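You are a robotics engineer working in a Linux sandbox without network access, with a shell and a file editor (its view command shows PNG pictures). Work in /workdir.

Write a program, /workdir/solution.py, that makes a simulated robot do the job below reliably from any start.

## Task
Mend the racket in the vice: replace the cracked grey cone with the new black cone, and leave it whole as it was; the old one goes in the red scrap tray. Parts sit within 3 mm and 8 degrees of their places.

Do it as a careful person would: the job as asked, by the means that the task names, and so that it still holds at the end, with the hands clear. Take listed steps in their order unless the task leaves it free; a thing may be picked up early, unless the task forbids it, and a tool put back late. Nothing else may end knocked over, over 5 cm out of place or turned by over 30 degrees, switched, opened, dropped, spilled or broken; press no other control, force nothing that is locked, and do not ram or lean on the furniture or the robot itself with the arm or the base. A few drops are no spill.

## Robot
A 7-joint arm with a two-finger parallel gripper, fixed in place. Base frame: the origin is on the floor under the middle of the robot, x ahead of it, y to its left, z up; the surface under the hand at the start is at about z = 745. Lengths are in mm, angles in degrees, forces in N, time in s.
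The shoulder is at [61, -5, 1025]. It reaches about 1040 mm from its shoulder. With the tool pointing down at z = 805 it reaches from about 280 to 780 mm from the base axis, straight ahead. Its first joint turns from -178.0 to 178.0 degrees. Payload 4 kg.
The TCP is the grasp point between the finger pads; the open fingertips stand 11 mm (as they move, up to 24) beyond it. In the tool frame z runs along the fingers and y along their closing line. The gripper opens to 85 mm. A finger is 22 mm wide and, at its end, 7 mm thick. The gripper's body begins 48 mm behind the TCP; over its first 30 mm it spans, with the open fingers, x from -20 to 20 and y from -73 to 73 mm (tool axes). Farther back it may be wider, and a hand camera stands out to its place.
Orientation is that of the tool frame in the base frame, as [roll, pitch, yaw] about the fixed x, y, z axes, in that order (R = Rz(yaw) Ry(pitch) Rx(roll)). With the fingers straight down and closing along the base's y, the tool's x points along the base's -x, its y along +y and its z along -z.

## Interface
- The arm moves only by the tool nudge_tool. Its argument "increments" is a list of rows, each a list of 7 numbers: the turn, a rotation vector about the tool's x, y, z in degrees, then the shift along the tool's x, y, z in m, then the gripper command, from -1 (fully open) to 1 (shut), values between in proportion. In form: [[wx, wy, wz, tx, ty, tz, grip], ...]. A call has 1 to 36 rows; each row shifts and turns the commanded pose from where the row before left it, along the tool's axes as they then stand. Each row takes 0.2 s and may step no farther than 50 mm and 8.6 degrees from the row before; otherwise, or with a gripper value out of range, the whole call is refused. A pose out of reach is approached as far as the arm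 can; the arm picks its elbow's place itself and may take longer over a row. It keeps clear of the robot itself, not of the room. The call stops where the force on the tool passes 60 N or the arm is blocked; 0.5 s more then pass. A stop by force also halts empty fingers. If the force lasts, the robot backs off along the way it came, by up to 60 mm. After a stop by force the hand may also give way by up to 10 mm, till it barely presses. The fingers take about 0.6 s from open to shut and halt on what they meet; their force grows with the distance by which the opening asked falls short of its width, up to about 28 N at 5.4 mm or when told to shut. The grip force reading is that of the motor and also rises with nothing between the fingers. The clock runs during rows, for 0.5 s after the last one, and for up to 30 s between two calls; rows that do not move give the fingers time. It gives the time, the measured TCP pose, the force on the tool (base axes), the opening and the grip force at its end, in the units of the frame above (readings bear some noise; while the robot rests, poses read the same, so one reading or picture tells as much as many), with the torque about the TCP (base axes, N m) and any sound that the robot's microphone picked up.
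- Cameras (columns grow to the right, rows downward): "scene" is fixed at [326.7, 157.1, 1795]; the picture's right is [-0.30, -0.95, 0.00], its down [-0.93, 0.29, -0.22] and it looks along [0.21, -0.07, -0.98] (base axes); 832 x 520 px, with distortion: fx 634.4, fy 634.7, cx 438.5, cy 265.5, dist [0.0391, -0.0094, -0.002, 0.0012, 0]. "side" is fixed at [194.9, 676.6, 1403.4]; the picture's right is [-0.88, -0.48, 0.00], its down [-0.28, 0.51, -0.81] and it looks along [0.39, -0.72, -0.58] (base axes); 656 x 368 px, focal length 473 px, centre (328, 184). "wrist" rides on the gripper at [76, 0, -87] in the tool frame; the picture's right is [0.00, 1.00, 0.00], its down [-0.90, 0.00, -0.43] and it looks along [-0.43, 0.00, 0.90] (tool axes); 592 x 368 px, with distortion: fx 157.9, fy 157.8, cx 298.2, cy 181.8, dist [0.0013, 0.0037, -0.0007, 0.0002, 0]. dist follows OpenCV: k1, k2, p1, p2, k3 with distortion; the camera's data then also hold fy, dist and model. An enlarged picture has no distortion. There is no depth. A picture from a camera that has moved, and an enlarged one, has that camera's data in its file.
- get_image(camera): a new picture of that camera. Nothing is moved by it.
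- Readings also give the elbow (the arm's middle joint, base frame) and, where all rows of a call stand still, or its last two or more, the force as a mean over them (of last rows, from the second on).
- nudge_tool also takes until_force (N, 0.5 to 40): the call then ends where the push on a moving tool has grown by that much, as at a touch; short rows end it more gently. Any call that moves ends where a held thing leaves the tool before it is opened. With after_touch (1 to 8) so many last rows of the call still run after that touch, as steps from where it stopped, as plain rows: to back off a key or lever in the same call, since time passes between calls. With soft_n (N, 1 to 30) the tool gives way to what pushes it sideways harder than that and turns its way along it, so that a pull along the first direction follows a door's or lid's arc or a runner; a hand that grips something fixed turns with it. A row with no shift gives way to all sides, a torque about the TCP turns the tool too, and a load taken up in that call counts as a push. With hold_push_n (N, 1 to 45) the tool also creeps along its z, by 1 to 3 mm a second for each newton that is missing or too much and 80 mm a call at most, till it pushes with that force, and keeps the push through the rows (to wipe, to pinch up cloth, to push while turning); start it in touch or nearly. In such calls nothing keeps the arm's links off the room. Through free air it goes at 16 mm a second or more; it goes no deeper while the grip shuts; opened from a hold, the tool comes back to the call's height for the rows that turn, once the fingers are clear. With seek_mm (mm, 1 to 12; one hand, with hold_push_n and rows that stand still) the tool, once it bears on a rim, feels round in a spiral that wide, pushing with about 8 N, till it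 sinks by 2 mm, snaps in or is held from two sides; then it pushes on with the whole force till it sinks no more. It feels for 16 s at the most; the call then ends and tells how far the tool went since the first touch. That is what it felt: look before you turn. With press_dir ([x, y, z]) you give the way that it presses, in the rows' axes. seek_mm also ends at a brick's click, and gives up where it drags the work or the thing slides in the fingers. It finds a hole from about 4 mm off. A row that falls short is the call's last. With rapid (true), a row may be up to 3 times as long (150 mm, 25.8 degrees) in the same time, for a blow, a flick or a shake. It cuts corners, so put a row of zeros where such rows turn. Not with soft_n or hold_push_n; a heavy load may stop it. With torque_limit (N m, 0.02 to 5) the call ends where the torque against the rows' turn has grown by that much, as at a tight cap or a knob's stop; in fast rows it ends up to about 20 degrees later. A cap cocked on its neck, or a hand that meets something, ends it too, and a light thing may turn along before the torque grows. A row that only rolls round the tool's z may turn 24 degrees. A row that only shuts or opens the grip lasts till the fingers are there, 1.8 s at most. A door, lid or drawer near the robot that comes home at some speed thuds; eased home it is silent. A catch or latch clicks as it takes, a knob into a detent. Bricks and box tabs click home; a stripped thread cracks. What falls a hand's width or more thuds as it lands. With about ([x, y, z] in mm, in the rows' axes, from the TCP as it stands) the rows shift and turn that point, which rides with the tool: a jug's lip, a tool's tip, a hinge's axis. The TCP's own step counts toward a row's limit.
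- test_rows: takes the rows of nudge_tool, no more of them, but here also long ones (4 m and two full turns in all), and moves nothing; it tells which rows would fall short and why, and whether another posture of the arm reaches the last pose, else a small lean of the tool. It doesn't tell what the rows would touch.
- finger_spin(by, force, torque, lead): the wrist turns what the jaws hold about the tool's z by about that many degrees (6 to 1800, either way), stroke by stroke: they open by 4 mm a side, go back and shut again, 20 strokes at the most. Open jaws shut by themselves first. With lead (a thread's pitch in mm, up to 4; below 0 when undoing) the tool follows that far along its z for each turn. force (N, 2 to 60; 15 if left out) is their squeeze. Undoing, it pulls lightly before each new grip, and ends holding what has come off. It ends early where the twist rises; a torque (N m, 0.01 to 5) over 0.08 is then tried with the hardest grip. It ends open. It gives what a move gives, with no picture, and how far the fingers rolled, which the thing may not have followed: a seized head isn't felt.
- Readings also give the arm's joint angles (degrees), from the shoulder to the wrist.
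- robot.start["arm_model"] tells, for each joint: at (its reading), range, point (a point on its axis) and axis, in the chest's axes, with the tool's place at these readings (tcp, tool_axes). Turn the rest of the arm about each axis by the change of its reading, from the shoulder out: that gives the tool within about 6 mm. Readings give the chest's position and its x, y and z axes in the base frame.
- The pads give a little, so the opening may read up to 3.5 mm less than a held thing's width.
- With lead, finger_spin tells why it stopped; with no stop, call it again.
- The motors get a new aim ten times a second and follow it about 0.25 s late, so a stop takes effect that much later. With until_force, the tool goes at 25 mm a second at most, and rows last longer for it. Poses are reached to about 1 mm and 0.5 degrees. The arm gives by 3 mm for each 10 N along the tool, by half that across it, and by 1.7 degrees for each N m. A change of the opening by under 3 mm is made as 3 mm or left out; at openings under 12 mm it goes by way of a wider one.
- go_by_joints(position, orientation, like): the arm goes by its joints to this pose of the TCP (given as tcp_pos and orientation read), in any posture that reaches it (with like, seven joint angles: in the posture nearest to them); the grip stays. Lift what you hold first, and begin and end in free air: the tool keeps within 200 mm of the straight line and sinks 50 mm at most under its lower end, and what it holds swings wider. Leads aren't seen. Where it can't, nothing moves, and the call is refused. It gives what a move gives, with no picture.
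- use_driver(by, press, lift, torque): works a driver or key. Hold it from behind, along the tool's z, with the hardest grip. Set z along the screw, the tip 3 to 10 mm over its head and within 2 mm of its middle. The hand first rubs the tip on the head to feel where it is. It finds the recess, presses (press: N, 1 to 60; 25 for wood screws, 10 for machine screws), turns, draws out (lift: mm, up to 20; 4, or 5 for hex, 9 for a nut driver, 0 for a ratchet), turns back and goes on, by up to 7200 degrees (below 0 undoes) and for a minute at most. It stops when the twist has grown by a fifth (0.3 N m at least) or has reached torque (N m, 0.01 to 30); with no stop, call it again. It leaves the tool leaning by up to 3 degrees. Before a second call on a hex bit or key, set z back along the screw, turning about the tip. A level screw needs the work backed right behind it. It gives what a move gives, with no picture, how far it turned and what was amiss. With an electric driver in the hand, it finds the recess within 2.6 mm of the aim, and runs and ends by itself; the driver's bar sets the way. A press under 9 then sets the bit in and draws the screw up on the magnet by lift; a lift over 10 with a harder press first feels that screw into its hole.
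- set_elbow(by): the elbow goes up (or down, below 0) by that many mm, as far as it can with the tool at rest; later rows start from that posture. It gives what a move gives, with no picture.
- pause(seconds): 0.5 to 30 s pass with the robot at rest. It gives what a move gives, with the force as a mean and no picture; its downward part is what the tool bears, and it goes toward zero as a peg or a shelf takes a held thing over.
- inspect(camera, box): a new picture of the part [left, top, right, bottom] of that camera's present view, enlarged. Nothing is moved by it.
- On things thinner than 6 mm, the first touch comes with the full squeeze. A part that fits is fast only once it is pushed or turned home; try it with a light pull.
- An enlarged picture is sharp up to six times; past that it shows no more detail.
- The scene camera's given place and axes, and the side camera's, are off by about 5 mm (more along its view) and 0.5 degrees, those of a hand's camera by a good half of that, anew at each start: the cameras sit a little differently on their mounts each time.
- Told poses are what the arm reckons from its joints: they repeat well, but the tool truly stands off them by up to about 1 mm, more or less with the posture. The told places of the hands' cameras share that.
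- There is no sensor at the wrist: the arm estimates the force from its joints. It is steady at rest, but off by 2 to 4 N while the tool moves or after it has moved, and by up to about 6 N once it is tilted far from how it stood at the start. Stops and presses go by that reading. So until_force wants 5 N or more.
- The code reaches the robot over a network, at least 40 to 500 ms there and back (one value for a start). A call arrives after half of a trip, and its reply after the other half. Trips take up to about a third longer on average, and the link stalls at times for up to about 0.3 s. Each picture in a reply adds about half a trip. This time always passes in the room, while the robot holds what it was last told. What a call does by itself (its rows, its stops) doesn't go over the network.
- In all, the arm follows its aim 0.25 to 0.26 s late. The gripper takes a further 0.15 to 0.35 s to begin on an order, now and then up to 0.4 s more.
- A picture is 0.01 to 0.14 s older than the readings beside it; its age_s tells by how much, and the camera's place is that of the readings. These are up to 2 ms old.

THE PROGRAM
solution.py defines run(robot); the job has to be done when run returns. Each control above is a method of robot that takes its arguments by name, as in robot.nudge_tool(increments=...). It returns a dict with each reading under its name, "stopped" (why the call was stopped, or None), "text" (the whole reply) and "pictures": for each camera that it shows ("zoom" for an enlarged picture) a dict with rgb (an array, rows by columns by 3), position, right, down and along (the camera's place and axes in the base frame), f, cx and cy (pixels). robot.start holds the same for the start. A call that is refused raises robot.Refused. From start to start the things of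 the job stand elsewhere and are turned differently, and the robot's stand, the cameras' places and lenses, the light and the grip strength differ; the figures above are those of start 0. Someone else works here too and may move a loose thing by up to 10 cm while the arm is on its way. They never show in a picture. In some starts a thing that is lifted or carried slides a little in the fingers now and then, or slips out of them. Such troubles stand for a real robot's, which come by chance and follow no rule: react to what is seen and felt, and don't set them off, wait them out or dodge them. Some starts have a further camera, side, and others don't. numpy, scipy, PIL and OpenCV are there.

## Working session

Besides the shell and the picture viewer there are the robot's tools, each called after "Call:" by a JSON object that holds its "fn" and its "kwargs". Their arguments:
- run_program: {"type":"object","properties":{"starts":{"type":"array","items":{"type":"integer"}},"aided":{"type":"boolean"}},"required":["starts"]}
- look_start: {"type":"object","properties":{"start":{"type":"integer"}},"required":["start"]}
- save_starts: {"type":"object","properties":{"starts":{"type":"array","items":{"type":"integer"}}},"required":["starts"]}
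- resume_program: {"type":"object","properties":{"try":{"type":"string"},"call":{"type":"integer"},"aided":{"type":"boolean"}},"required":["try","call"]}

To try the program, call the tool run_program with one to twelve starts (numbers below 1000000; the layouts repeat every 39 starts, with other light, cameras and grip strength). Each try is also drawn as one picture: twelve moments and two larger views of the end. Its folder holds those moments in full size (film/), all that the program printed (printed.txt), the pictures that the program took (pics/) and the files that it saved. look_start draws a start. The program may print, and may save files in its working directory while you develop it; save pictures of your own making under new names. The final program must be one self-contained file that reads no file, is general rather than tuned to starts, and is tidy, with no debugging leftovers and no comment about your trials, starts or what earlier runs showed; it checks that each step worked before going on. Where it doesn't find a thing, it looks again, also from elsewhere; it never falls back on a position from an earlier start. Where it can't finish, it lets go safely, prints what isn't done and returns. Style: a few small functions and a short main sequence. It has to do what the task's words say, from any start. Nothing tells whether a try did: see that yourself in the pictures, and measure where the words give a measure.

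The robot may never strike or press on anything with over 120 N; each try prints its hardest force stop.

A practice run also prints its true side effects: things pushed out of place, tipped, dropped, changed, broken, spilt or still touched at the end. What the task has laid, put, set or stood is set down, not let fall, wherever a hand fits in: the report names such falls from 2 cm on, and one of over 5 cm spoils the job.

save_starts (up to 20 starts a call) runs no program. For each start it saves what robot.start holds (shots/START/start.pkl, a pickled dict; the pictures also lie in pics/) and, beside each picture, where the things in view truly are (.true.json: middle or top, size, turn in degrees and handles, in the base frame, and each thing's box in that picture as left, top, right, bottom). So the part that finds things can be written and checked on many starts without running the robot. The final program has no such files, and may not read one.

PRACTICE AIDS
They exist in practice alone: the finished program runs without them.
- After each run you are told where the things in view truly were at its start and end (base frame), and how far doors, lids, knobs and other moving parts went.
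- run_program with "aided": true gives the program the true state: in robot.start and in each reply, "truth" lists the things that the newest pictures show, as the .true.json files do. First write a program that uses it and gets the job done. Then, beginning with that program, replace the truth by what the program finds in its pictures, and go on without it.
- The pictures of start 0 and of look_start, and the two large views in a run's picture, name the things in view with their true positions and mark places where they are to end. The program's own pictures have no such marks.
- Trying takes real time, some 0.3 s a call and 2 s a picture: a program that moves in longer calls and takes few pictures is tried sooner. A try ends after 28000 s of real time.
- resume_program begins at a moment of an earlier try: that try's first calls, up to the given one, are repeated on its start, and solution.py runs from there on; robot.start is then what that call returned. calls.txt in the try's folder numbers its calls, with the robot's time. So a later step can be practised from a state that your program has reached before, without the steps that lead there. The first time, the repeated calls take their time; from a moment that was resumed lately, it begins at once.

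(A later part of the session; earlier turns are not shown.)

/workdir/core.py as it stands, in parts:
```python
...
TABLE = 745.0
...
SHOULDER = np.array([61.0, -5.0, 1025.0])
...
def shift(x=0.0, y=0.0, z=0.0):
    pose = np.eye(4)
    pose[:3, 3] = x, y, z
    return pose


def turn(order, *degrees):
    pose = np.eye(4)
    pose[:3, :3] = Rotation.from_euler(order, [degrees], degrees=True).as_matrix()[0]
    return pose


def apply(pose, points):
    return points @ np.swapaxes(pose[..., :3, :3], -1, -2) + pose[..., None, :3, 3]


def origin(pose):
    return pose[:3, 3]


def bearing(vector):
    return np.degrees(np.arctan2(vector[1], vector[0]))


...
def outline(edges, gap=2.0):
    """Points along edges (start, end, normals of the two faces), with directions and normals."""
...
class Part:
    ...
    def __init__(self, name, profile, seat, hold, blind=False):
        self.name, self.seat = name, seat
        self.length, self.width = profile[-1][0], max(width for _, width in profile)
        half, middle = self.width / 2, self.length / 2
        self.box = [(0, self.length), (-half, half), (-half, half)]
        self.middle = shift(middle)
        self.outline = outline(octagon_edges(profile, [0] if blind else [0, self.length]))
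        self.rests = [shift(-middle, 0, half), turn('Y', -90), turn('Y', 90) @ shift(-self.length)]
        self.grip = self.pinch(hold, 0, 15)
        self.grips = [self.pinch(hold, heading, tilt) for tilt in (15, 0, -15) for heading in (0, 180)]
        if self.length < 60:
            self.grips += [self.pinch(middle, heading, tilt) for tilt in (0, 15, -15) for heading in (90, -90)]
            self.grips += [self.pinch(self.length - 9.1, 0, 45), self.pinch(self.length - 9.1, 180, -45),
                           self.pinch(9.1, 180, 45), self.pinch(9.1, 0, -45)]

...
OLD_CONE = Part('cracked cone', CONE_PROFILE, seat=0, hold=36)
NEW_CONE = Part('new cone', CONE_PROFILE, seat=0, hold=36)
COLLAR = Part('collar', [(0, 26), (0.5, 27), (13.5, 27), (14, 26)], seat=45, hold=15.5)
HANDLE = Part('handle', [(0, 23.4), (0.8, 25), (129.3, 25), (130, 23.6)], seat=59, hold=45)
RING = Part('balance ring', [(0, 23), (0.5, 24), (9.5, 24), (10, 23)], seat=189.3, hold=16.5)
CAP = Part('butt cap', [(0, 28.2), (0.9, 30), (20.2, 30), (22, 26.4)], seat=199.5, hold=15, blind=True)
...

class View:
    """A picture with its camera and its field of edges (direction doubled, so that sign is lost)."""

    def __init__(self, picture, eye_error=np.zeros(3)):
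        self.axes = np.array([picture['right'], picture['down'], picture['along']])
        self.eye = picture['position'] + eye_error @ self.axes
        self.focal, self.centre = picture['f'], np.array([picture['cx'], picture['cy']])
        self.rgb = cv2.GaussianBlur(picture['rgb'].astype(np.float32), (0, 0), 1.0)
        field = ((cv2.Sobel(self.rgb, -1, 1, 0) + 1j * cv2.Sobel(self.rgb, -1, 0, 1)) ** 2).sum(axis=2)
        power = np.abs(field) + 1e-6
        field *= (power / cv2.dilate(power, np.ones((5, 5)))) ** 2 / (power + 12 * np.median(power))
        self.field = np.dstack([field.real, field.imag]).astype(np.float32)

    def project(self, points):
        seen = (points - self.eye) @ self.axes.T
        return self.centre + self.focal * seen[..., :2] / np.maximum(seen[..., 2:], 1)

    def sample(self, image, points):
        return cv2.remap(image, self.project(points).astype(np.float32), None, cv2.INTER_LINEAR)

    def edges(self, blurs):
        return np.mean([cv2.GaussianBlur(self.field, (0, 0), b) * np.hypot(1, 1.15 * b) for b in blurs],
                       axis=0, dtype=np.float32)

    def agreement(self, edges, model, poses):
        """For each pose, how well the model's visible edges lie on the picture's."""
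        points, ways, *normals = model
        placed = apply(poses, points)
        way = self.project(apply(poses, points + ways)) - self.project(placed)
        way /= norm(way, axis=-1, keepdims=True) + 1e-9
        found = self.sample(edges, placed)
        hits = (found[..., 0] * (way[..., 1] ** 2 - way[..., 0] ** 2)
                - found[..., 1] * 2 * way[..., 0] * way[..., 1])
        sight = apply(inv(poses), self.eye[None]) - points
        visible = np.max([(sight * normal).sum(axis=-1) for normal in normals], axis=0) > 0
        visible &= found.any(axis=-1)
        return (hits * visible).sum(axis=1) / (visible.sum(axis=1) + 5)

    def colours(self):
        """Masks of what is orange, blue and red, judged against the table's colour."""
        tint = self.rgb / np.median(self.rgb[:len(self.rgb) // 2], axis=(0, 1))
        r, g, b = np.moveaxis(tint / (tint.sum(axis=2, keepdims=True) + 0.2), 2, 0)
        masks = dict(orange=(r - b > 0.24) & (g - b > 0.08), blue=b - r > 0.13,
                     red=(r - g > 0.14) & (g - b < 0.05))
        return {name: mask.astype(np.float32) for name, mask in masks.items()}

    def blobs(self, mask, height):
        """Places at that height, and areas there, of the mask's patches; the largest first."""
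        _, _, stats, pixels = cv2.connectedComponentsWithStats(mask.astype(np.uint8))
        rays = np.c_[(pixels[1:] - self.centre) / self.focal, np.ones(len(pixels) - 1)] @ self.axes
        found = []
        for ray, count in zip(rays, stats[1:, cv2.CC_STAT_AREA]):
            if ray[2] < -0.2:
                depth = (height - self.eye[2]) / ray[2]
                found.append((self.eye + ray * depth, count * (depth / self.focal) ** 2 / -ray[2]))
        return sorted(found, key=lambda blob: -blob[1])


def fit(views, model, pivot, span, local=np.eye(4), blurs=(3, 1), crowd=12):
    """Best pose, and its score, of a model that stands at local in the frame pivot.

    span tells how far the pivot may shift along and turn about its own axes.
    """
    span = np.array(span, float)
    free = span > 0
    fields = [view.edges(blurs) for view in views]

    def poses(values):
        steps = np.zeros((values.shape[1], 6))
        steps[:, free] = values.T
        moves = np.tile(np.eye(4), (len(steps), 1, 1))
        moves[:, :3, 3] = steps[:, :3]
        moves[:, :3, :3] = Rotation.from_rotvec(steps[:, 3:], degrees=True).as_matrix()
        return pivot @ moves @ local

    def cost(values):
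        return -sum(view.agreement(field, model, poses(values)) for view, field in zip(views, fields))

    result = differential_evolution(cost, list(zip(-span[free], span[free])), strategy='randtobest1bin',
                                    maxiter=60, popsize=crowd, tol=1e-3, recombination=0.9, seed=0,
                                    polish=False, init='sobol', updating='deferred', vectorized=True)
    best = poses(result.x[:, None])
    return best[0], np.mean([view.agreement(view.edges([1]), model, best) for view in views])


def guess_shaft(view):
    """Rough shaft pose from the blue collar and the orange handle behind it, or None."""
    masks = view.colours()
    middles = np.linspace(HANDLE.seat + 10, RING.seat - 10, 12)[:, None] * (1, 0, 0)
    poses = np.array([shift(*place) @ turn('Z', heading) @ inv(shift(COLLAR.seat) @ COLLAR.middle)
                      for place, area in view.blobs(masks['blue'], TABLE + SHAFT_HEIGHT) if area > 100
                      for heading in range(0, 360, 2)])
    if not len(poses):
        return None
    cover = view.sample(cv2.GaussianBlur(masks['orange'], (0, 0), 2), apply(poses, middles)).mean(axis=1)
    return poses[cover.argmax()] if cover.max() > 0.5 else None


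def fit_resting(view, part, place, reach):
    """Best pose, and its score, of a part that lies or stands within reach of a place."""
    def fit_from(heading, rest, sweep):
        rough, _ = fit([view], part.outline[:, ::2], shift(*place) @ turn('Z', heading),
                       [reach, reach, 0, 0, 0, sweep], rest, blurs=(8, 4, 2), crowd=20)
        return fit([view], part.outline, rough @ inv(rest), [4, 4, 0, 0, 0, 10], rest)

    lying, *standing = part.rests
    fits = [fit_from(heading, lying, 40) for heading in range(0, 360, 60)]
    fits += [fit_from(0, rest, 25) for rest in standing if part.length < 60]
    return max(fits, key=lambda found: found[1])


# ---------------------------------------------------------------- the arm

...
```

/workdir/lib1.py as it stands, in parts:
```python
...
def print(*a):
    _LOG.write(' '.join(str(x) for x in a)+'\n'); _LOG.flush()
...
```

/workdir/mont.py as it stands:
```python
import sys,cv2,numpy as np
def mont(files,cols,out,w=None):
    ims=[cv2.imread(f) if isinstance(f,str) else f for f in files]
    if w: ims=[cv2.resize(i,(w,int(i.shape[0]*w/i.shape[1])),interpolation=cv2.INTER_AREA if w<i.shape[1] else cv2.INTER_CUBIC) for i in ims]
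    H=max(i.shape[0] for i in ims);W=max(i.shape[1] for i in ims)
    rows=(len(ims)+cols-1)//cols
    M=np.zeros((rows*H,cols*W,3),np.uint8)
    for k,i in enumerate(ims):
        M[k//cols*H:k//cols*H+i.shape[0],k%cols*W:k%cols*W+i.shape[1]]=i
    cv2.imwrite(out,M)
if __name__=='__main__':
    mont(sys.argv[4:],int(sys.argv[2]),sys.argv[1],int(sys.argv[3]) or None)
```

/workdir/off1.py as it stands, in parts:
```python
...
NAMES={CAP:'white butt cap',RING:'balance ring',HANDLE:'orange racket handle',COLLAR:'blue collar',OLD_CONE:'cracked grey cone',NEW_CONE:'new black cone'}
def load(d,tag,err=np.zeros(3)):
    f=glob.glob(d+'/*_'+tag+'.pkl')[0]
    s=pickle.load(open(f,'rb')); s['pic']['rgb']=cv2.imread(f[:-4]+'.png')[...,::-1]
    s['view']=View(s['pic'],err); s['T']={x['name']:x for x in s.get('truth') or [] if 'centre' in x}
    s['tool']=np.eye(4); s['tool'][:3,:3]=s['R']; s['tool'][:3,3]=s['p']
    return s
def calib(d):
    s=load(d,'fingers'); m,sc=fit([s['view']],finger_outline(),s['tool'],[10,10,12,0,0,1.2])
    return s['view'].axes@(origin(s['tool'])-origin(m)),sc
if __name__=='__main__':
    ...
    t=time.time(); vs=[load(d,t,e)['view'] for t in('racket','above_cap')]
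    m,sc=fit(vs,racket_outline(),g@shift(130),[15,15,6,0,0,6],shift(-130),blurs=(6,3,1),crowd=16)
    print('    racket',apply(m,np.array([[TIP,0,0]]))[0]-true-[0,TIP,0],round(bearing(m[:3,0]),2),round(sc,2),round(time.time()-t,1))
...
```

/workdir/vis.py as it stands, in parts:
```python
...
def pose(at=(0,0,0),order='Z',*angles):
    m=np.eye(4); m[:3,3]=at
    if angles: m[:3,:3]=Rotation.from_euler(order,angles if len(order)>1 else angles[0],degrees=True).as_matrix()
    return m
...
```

```bash
cd /workdir && cat > off2.py <<'E'
from off1 import *
import sys
KEY=dict(cap=CAP,ring=RING,handle=HANDLE,collar=COLLAR,old=OLD_CONE,new=NEW_CONE)
rng=np.random.default_rng(0)
res={}
for d in sorted(glob.glob('runs/008*'))[int(sys.argv[1])::2]:
    e,_=calib(d); line=d[-8:]
    for k,tag in [('cap','pick'),('ring','pick'),('handle','laid'),('collar','pick'),('old','laid'),('new','pick')]:
        P=KEY[k]; s=load(d,tag+'_'+k,e); c=np.array(s['T'][NAMES[P]]['centre']); t=time.time()
        h=s['T'][NAMES[P]]['yaw'] if k=='new' else 90
        m,sc=fit_resting(s['view'],P,np.r_[c[:2]+rng.uniform(-15,15,2),TABLE],22)
        mid=origin(m@P.middle); 
        _,sf=fit([s['view']],P.outline,shift(c[0],c[1],TABLE)@turn('Z',h+180),[6,6,0,0,0,10],P.rests[0])
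        _,st=fit([s['view']],P.outline,shift(c[0],c[1],TABLE)@turn('Z',h),[6,6,0,0,0,10],P.rests[0])
        line+=f' |{k[:3]} {norm((mid-c)[:2]):.1f} {(bearing(m[:3,0])-h+180)%360-180:4.0f}{"S" if abs(m[2,0])>.5 else " "} {sc:.2f} {st:.2f} {sf:.2f}'
    print(line,round(time.time()-t,1),flush=True)
E
export OMP_NUM_THREADS=1 OPENBLAS_NUM_THREADS=1; (python3 off2.py 0 > o0.txt 2>&1 & python3 off2.py 1 > o1.txt 2>&1; wait); cat o0.txt o1.txt
```

```text
start118 |cap 0.6   -1  0.47 0.47 0.43 |rin 0.8   -0  0.44 0.44 0.44 |han 0.5   -0  0.54 0.54 0.54 |col 1.5   -1  0.49 0.49 0.49 |old 9.9   -1  0.30 0.35 0.15 |new 1.1    0  0.46 0.46 0.19 2.4
start199 |cap 0.4    0  0.49 0.49 0.44 |rin 6.1  -81S 0.31 0.48 0.48 |han 1.3    0  0.58 0.58 0.58 |col 0.3   -1  0.51 0.51 0.51 |old 0.5    0  0.40 0.40 0.17 |new 8.2    1  0.37 0.46 0.18 2.3
start287 |cap 0.6  180  0.48 0.51 0.48 |rin 0.4  179  0.50 0.50 0.50 |han 0.5  180  0.62 0.62 0.62 |col 0.5   -0  0.52 0.52 0.52 |old 8.5   -0  0.31 0.39 0.20 |new 8.6   -2  0.38 0.45 0.22 2.2
start370 |cap 0.4   -0  0.52 0.52 0.44 |rin 7.3  -83S 0.28 0.47 0.46 |han 0.2 -180  0.64 0.64 0.64 |col 1.1   -0  0.54 0.54 0.54 |old 9.1   -1  0.36 0.39 0.19 |new 9.6    3  0.38 0.49 0.24 1.9
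start453 |cap 1.3    0  0.48 0.48 0.42 |rin 16.5   96  0.27 0.43 0.43 |han 0.8 -180  0.59 0.59 0.59 |col 0.4 -180  0.50 0.50 0.50 |old 8.7   -1  0.32 0.37 0.17 |new 0.8    1  0.47 0.47 0.20 2.1
start537 |cap 0.7   -0  0.46 0.46 0.40 |rin 1.0   -1  0.50 0.50 0.50 |han 0.8 -180  0.56 0.56 0.56 |col 0.8   -0  0.48 0.48 0.48 |old 0.2    0  0.37 0.37 0.15 |new 6.9    4  0.24 0.45 0.18 2.0
start159 |cap 1.2    1  0.51 0.51 0.44 |rin 17.3  -84  0.31 0.48 0.48 |han 1.1 -180  0.62 0.61 0.62 |col 0.8    0  0.52 0.52 0.52 |old 8.6   -0  0.35 0.43 0.21 |new 0.7    0  0.48 0.48 0.23 2.3
start244 |cap 0.7    0  0.49 0.49 0.45 |rin 0.7 -179  0.50 0.50 0.50 |han 0.7 -180  0.62 0.62 0.62 |col 0.6 -180  0.52 0.52 0.52 |old 1.1    0  0.41 0.41 0.18 |new 1.5    1  0.44 0.44 0.22 2.0
start329 |cap 1.7  180  0.42 0.46 0.42 |rin 1.7  180  0.47 0.47 0.47 |han 1.5 -180  0.59 0.59 0.59 |col 1.8  180  0.50 0.50 0.50 |old 9.1   -1  0.33 0.38 0.18 |new 7.9   -3  0.38 0.46 0.19 2.0
start411 |cap 0.7    0  0.49 0.49 0.43 |rin 6.9  -83S 0.30 0.44 0.44 |han 0.4 -180  0.60 0.60 0.60 |col 1.0    0  0.50 0.50 0.50 |old 0.5    0  0.39 0.39 0.18 |new 0.9    0  0.47 0.47 0.20 2.0
start495 |cap 0.6   -0  0.44 0.44 0.38 |rin 7.8  -83S 0.23 0.41 0.41 |han 0.8 -180  0.51 0.51 0.51 |col 1.0 -180  0.46 0.46 0.46 |old 0.3   -0  0.33 0.33 0.15 |new 0.7   -0  0.43 0.43 0.18 2.0
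start577 |cap 0.5  180  0.41 0.46 0.41 |rin 17.9   97  0.31 0.44 0.44 |han 0.2 -180  0.56 0.56 0.56 |col 0.4   -1  0.47 0.47 0.47 |old 8.5   -1  0.30 0.36 0.16 |new 0.6   -0  0.43 0.43 0.17 2.0
```

```bash
cd /workdir && python3 - <<'E'
s=open('core.py').read()
a=s.index("class View:"); b=s.index("    def colours(self):")
s=s[:a]+'''class View:
    """A picture with its camera and its field of edges. Pixels are complex numbers."""

    def __init__(self, picture, eye_error=np.zeros(3)):
        self.pose = shift(*picture['position'])
        self.pose[:3, :3] = np.c_[picture['right'], picture['down'], picture['along']]
        self.pose = self.pose @ shift(*eye_error)
        self.focal, self.centre = float(picture['f']), complex(picture['cx'], picture['cy'])
        self.rgb = cv2.GaussianBlur(picture['rgb'].astype(np.float32), (0, 0), 1.0)
        # Squaring doubles an edge's angle, so that it does not matter which side is the brighter.
        field = -((cv2.Sobel(self.rgb, -1, 1, 0) + 1j * cv2.Sobel(self.rgb, -1, 0, 1)) ** 2).sum(axis=2)
        power = np.abs(field) + 1e-6
        field *= (power / cv2.dilate(power, np.ones((5, 5)))) ** 2 / (power + 12 * np.median(power))
        self.field = np.dstack([field.real, field.imag]).astype(np.float32)

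    def project(self, points, poses=np.eye(4)):
        seen = apply(np.float32(inv(self.pose) @ poses), np.float32(points))
        return self.centre + (seen[..., 0] + 1j * seen[..., 1]) * (self.focal / np.maximum(seen[..., 2], 1))

    def edges(self, blurs):
        return np.mean([cv2.GaussianBlur(self.field, (0, 0), b) * np.hypot(1, 1.15 * b) for b in blurs],
                       axis=0, dtype=np.float32)

    def agreement(self, edges, model, poses):
        """For each pose, how well the model's visible edges lie on the picture's."""
        points, ways, *normals = model
        pixels = self.project(points, poses)
        way = self.project(points + ways, poses) - pixels + 1e-4
        found = sample(edges, pixels).view(np.complex64)[..., 0]
        eye = np.float32(inv(poses) @ self.pose)[:, :3, 3]
        facing = [eye @ normal.T > (points * normal).sum(axis=1) for normal in normals]
        visible = (facing[0] | facing[1]) & (found != 0)
        return ((found * way.conj() / way).real * visible).sum(axis=1) / (visible.sum(axis=1) + 5)

'''+s[b:]
a=s.index("    def blobs(self"); b=s.index("def fit(views")
s=s[:a]+'''    def blobs(self, mask, height):
        """Places at that height of the mask's patches within the arm's reach, with their areas."""
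        _, _, stats, pixels = cv2.connectedComponentsWithStats(mask.astype(np.uint8))
        found = []
        for (u, v), count in zip(pixels[1:], stats[1:, cv2.CC_STAT_AREA]):
            ray = self.pose[:3, :3] @ [u - self.centre.real, v - self.centre.imag, self.focal]
            scale = (height - self.pose[2, 3]) / min(ray[2], -1)
            place = origin(self.pose) + ray * scale
            if place[0] > 150 and norm(place - SHOULDER) < 1000:
                found.append((place, count * scale ** 2 * self.focal / abs(ray[2])))
        return sorted(found, key=lambda blob: -blob[1])


def sample(image, pixels):
    return cv2.remap(image, np.float32(pixels.real), np.float32(pixels.imag), cv2.INTER_LINEAR)


'''+s[b:]
s=s.replace("cover = view.sample(cv2.GaussianBlur(masks['orange'], (0, 0), 2), apply(poses, middles)).mean(axis=1)","cover = sample(cv2.GaussianBlur(masks['orange'], (0, 0), 2), view.project(middles, poses)).mean(axis=1)")
a=s.index("def fit_resting"); b=s.index("# ---------------------------------------------------------------- the arm")
s=s[:a]+'''def fit_resting(view, model, rests, place, reach):
    """Best pose, and its score, of a thing that rests in one of these ways within reach of a place."""
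    edges, rough = view.edges([4, 2]), []
    sparse = model[:, ::model.shape[1] // 150 + 1]
    ticks = np.linspace(-reach, reach, 21)
    spots = np.array([shift(*place + (x, y, 0)) for x, y in product(ticks, ticks)])
    for rest in rests:
        scores = view.agreement(edges, sparse, spots @ rest)
        rough.append((scores.max(), spots[scores.argmax()], rest))
    rough.sort(key=lambda found: -found[0])
    return max((fit([view], model, spot, [5, 5, 0, 0, 0, 10], rest) for _, spot, rest in rough[:6]),
               key=lambda found: found[1])


'''+s[b:]
s=s.replace("""        self.rests = [shift(-middle, 0, half), turn('Y', -90), turn('Y', 90) @ shift(-self.length)]
""","""        self.lying = shift(-middle, 0, half)
        self.rests = [turn('Z', heading) @ self.lying for heading in range(0, 360, 10)]
""")
s=s.replace("""        if self.length < 60:
            self.grips +=""","""        if self.length < 60:
            self.rests += [turn('ZY', heading, 90) @ shift(-self.length) for heading in range(0, 45, 15)]
            self.rests += [turn('ZY', heading, -90) for heading in range(0, 45, 15)]
            self.grips +=""")
s=s.replace("blurs=(3, 1), crowd=12):","blurs=(3, 1)):").replace("popsize=crowd","popsize=14")
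open('core.py','w').write(s)
s=open('off1.py').read()
s=s.replace("s['view'].axes@(origin(s['tool'])-origin(m))","s['view'].pose[:3,:3].T@(origin(s['tool'])-origin(m))").replace(",crowd=16","")
open('off1.py','w').write(s)
s=open('off2.py').read()
s=s.replace("fit_resting(s['view'],P,","fit_resting(s['view'],P.outline,P.rests,").replace("P.rests[0]","P.lying")
open('off2.py','w').write(s)
E
export OMP_NUM_THREADS=1 OPENBLAS_NUM_THREADS=1; (python3 off2.py 0 > o0.txt 2>&1 & python3 off2.py 1 > o1.txt 2>&1; wait); cat o0.txt o1.txt | tail -20
```

```text
start118 |cap 0.6   -1  0.47 0.47 0.43 |rin 7.6  -36S 0.28 0.44 0.44 |han 0.4   -0  0.54 0.54 0.54 |col 1.4  179  0.49 0.49 0.49 |old 0.6   -0  0.35 0.35 0.15 |new 1.1    0  0.46 0.46 0.19 0.4
start199 |cap 0.4    0  0.49 0.49 0.44 |rin 5.3  -97S 0.32 0.48 0.48 |han 1.3    0  0.58 0.58 0.57 |col 0.3   -1  0.51 0.51 0.51 |old 0.5    0  0.40 0.40 0.17 |new 0.8    0  0.46 0.46 0.18 0.4
start287 |cap 17.7  -50S 0.32 0.51 0.48 |rin 5.8  -96S 0.29 0.50 0.50 |han 0.5  180  0.62 0.62 0.62 |col 10.0 -100S 0.29 0.52 0.52 |old 8.6   -0  0.31 0.39 0.20 |new 1.1   -0  0.45 0.45 0.22 0.4
start370 |cap 0.3   -0  0.52 0.52 0.44 |rin 7.3  -88S 0.28 0.47 0.47 |han 0.2 -180  0.64 0.64 0.64 |col 1.1   -0  0.54 0.54 0.54 |old 9.1   -1  0.36 0.39 0.19 |new 9.5    3  0.38 0.49 0.24 0.4
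start453 |cap 1.3    0  0.48 0.48 0.42 |rin 7.4  -84S 0.27 0.43 0.43 |han 0.8 -180  0.59 0.59 0.59 |col 0.4    0  0.50 0.50 0.50 |old 8.7   -1  0.32 0.37 0.17 |new 0.8    1  0.47 0.47 0.20 0.4
start537 |cap 0.4  180  0.40 0.46 0.40 |rin 1.0  180  0.50 0.49 0.50 |han 0.8 -180  0.56 0.56 0.56 |col 0.8  180  0.48 0.48 0.48 |old 8.5   -0  0.29 0.37 0.15 |new 1.3   -1  0.45 0.45 0.18 0.4
start159 |cap 1.2    1  0.51 0.51 0.44 |rin 6.9  -88S 0.31 0.48 0.48 |han 1.1 -180  0.62 0.62 0.62 |col 0.8  180  0.52 0.52 0.52 |old 8.5   -0  0.35 0.43 0.21 |new 0.7    0  0.48 0.48 0.23 0.4
start244 |cap 0.7    0  0.49 0.49 0.45 |rin 0.7 -179  0.50 0.50 0.50 |han 0.7 -180  0.62 0.62 0.62 |col 0.6    0  0.52 0.52 0.52 |old 10.1    0  0.35 0.41 0.18 |new 1.5    1  0.44 0.44 0.22 0.4
start329 |cap 17.6  -43S 0.33 0.46 0.42 |rin 5.2  -37S 0.30 0.47 0.47 |han 1.6 -180  0.59 0.59 0.59 |col 10.9  -98S 0.28 0.50 0.50 |old 9.1   -1  0.33 0.38 0.18 |new 1.5    0  0.46 0.46 0.19 0.4
start411 |cap 0.7    0  0.49 0.49 0.43 |rin 7.1  -39S 0.31 0.44 0.44 |han 0.4 -180  0.60 0.60 0.60 |col 9.7  -40S 0.26 0.50 0.50 |old 9.0   -1  0.32 0.39 0.18 |new 0.9    0  0.47 0.47 0.20 0.4
start495 |cap 0.6   -0  0.44 0.44 0.38 |rin 0.6    0  0.41 0.41 0.41 |han 0.9 -180  0.51 0.51 0.51 |col 1.0 -180  0.46 0.46 0.46 |old 0.3   -0  0.33 0.33 0.15 |new 0.7   -0  0.43 0.43 0.18 0.4
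start577 |cap 18.0  -46S 0.25 0.46 0.41 |rin 0.7  180  0.44 0.44 0.44 |han 0.1 -180  0.56 0.56 0.56 |col 0.5   -1  0.47 0.47 0.47 |old 8.5   -1  0.30 0.36 0.16 |new 0.6   -0  0.43 0.43 0.17 0.4
```

```bash
cd /workdir && cat > off3.py <<'E'
from off1 import *
KEY=dict(cap=CAP,ring=RING,handle=HANDLE,collar=COLLAR,old=OLD_CONE,new=NEW_CONE)
d='runs/008_start329'; e,_=calib(d); ims=[]
for k,tag in [('cap','pick'),('ring','pick'),('old','laid'),('collar','pick')]:
    P=KEY[k]; s=load(d,tag+'_'+k,e); c=np.array(s['T'][NAMES[P]]['centre']); v=s['view']
    t,st=fit([v],P.outline,shift(c[0],c[1],TABLE)@turn('Z',90),[6,6,0,0,0,10],P.lying)
    m,sc=fit_resting(v,P.outline,P.rests,np.r_[c[:2]+[3.3,-7.1],TABLE],22)
    print(k,v.rgb.shape,v.focal,[(b,v.agreement(v.edges([b]),P.outline,np.array([t,m])).round(2).tolist()) for b in (1,2,3,4)])
    im=v.rgb[...,::-1].astype(np.uint8).copy(); f=v.edges([2]); mag=np.hypot(f[...,0],f[...,1])
    px=v.project(P.outline[0],m)
    im2=np.dstack([np.clip(mag*400,0,255).astype(np.uint8)]*3)
    for p in px: cv2.circle(im,(int(p.real),int(p.imag)),0,(0,255,0),-1)
    ims+=[im[60:280,180:420],im2[60:280,180:420]]
from mont import mont; mont(ims,4,'v/m.png',360)
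E
python3 off3.py
```

```text
cap (373, 592, 3) 475.0 [(1, [0.46, 0.34]), (2, [0.49, 0.51]), (3, [0.52, 0.67]), (4, [0.55, 0.8])]
ring (373, 592, 3) 475.0 [(1, [0.47, 0.3]), (2, [0.46, 0.41]), (3, [0.44, 0.5]), (4, [0.42, 0.58])]
old (373, 592, 3) 475.0 [(1, [0.38, 0.33]), (2, [0.4, 0.42]), (3, [0.43, 0.48]), (4, [0.46, 0.53])]
collar (373, 592, 3) 475.0 [(1, [0.5, 0.28]), (2, [0.51, 0.41]), (3, [0.51, 0.52]), (4, [0.5, 0.61])]
```

View /workdir/v/m.png

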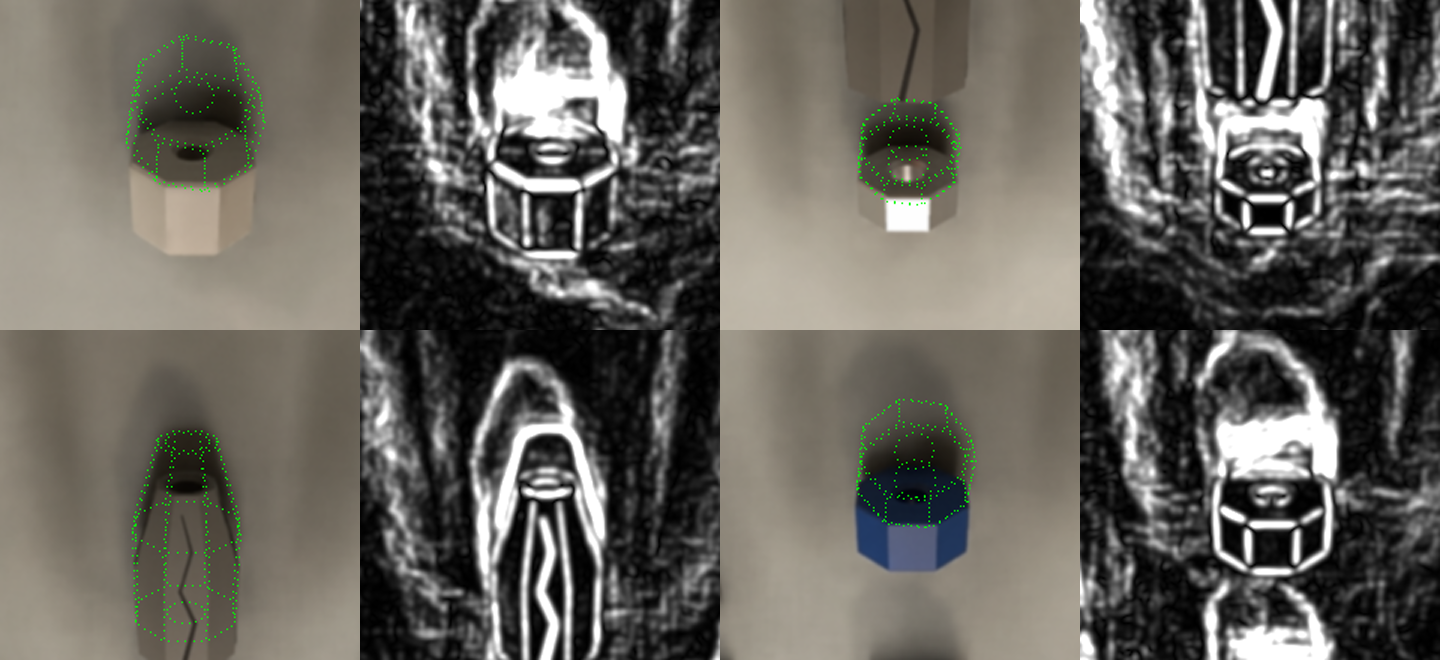

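```bash
cd /workdir && python3 - <<'E'
s=open('core.py').read()
s=s.replace("""        field *= (power / cv2.dilate(power, np.ones((5, 5)))) ** 2 / (power + 12 * np.median(power))
""","""        # Only the crests of narrow edges count: shadows make wide ones.
        crest = (power / cv2.dilate(power, np.ones((5, 5)))) ** 2
        narrow = cv2.morphologyEx(power, cv2.MORPH_TOPHAT, np.ones((7, 7))) / power
        field *= crest * narrow ** 2 / (power + 12 * np.median(power))
""")
s=s.replace("view.edges([4, 2]), []","view.edges([2.5]), []")
open('core.py','w').write(s)
E
export OMP_NUM_THREADS=1 OPENBLAS_NUM_THREADS=1; python3 off3.py; (python3 off2.py 0 > o0.txt 2>&1 & python3 off2.py 1 > o1.txt 2>&1; wait); cat o0.txt o1.txt | tail -20
```

```text
cap (373, 592, 3) 475.0 [(1, [0.39, 0.39]), (2, [0.4, 0.4]), (3, [0.41, 0.41]), (4, [0.41, 0.41])]
ring (373, 592, 3) 475.0 [(1, [0.46, 0.46]), (2, [0.45, 0.45]), (3, [0.43, 0.43]), (4, [0.4, 0.4])]
old (373, 592, 3) 475.0 [(1, [0.36, 0.36]), (2, [0.38, 0.38]), (3, [0.4, 0.4]), (4, [0.41, 0.41])]
collar (373, 592, 3) 475.0 [(1, [0.47, 0.47]), (2, [0.47, 0.47]), (3, [0.46, 0.46]), (4, [0.44, 0.44])]
start118 |cap 0.6   -1  0.42 0.42 0.40 |rin 0.8  180  0.42 0.42 0.42 |han 0.5   -0  0.50 0.50 0.51 |col 1.5  179  0.47 0.47 0.47 |old 0.6   -0  0.34 0.34 0.13 |new 1.2    0  0.45 0.45 0.17 0.4
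start199 |cap 0.4    0  0.42 0.42 0.39 |rin 0.9  180  0.46 0.46 0.46 |han 1.3    0  0.52 0.52 0.52 |col 0.3   -1  0.48 0.48 0.48 |old 0.5    0  0.38 0.38 0.15 |new 0.8    0  0.44 0.44 0.16 0.4
start287 |cap 0.4    0  0.42 0.42 0.42 |rin 0.4  179  0.48 0.48 0.48 |han 0.8  180  0.54 0.54 0.54 |col 0.6   -0  0.47 0.47 0.47 |old 1.0   -0  0.36 0.36 0.17 |new 1.2   -0  0.43 0.43 0.20 0.4
start370 |cap 0.3   -0  0.42 0.42 0.37 |rin 0.1 -180  0.45 0.45 0.45 |han 0.2 -180  0.57 0.57 0.57 |col 1.1   -0  0.51 0.51 0.51 |old 0.6    0  0.36 0.36 0.15 |new 0.7    0  0.46 0.46 0.18 0.3
start453 |cap 1.3    0  0.41 0.41 0.38 |rin 0.8 -180  0.42 0.42 0.42 |han 0.8 -180  0.53 0.53 0.53 |col 0.4 -180  0.47 0.47 0.47 |old 1.1    0  0.36 0.36 0.14 |new 0.7    1  0.46 0.46 0.17 0.3
start537 |cap 0.7    0  0.39 0.39 0.36 |rin 1.0  180  0.48 0.48 0.48 |han 0.8 -180  0.52 0.51 0.52 |col 0.8   -0  0.46 0.46 0.46 |old 0.2    0  0.36 0.36 0.14 |new 1.3   -0  0.44 0.44 0.16 0.4
start159 |cap 1.2    1  0.42 0.42 0.39 |rin 1.0 -179  0.46 0.46 0.46 |han 1.1 -180  0.55 0.55 0.55 |col 0.8  180  0.48 0.48 0.48 |old 0.8    0  0.41 0.41 0.16 |new 0.8    0  0.46 0.46 0.20 0.4
start244 |cap 0.7    0  0.41 0.41 0.39 |rin 0.7 -180  0.47 0.47 0.47 |han 12.5 -180  0.48 0.54 0.54 |col 0.6 -180  0.49 0.49 0.49 |old 1.1    0  0.39 0.39 0.15 |new 1.5    1  0.42 0.42 0.16 0.4
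start329 |cap 1.8   -0  0.39 0.39 0.37 |rin 1.7 -180  0.46 0.46 0.46 |han 1.5 -180  0.55 0.55 0.55 |col 1.8  180  0.47 0.47 0.46 |old 1.3    0  0.36 0.36 0.15 |new 1.5    0  0.45 0.45 0.17 0.4
start411 |cap 0.6    0  0.41 0.41 0.38 |rin 0.3 -180  0.42 0.42 0.42 |han 0.4 -180  0.55 0.55 0.55 |col 1.0   -0  0.48 0.48 0.48 |old 0.5    0  0.38 0.38 0.15 |new 0.9    0  0.46 0.46 0.17 0.3
start495 |cap 0.6   -0  0.40 0.40 0.35 |rin 0.6 -180  0.40 0.40 0.40 |han 0.8 -180  0.48 0.48 0.48 |col 1.0 -180  0.45 0.45 0.45 |old 0.3   -0  0.32 0.32 0.13 |new 0.7   -0  0.43 0.43 0.16 0.4
start577 |cap 0.6   -0  0.38 0.38 0.36 |rin 0.7  180  0.43 0.43 0.43 |han 0.2 -180  0.51 0.51 0.51 |col 0.5  179  0.45 0.45 0.45 |old 0.5    0  0.35 0.34 0.14 |new 0.6   -0  0.42 0.42 0.13 0.4
```

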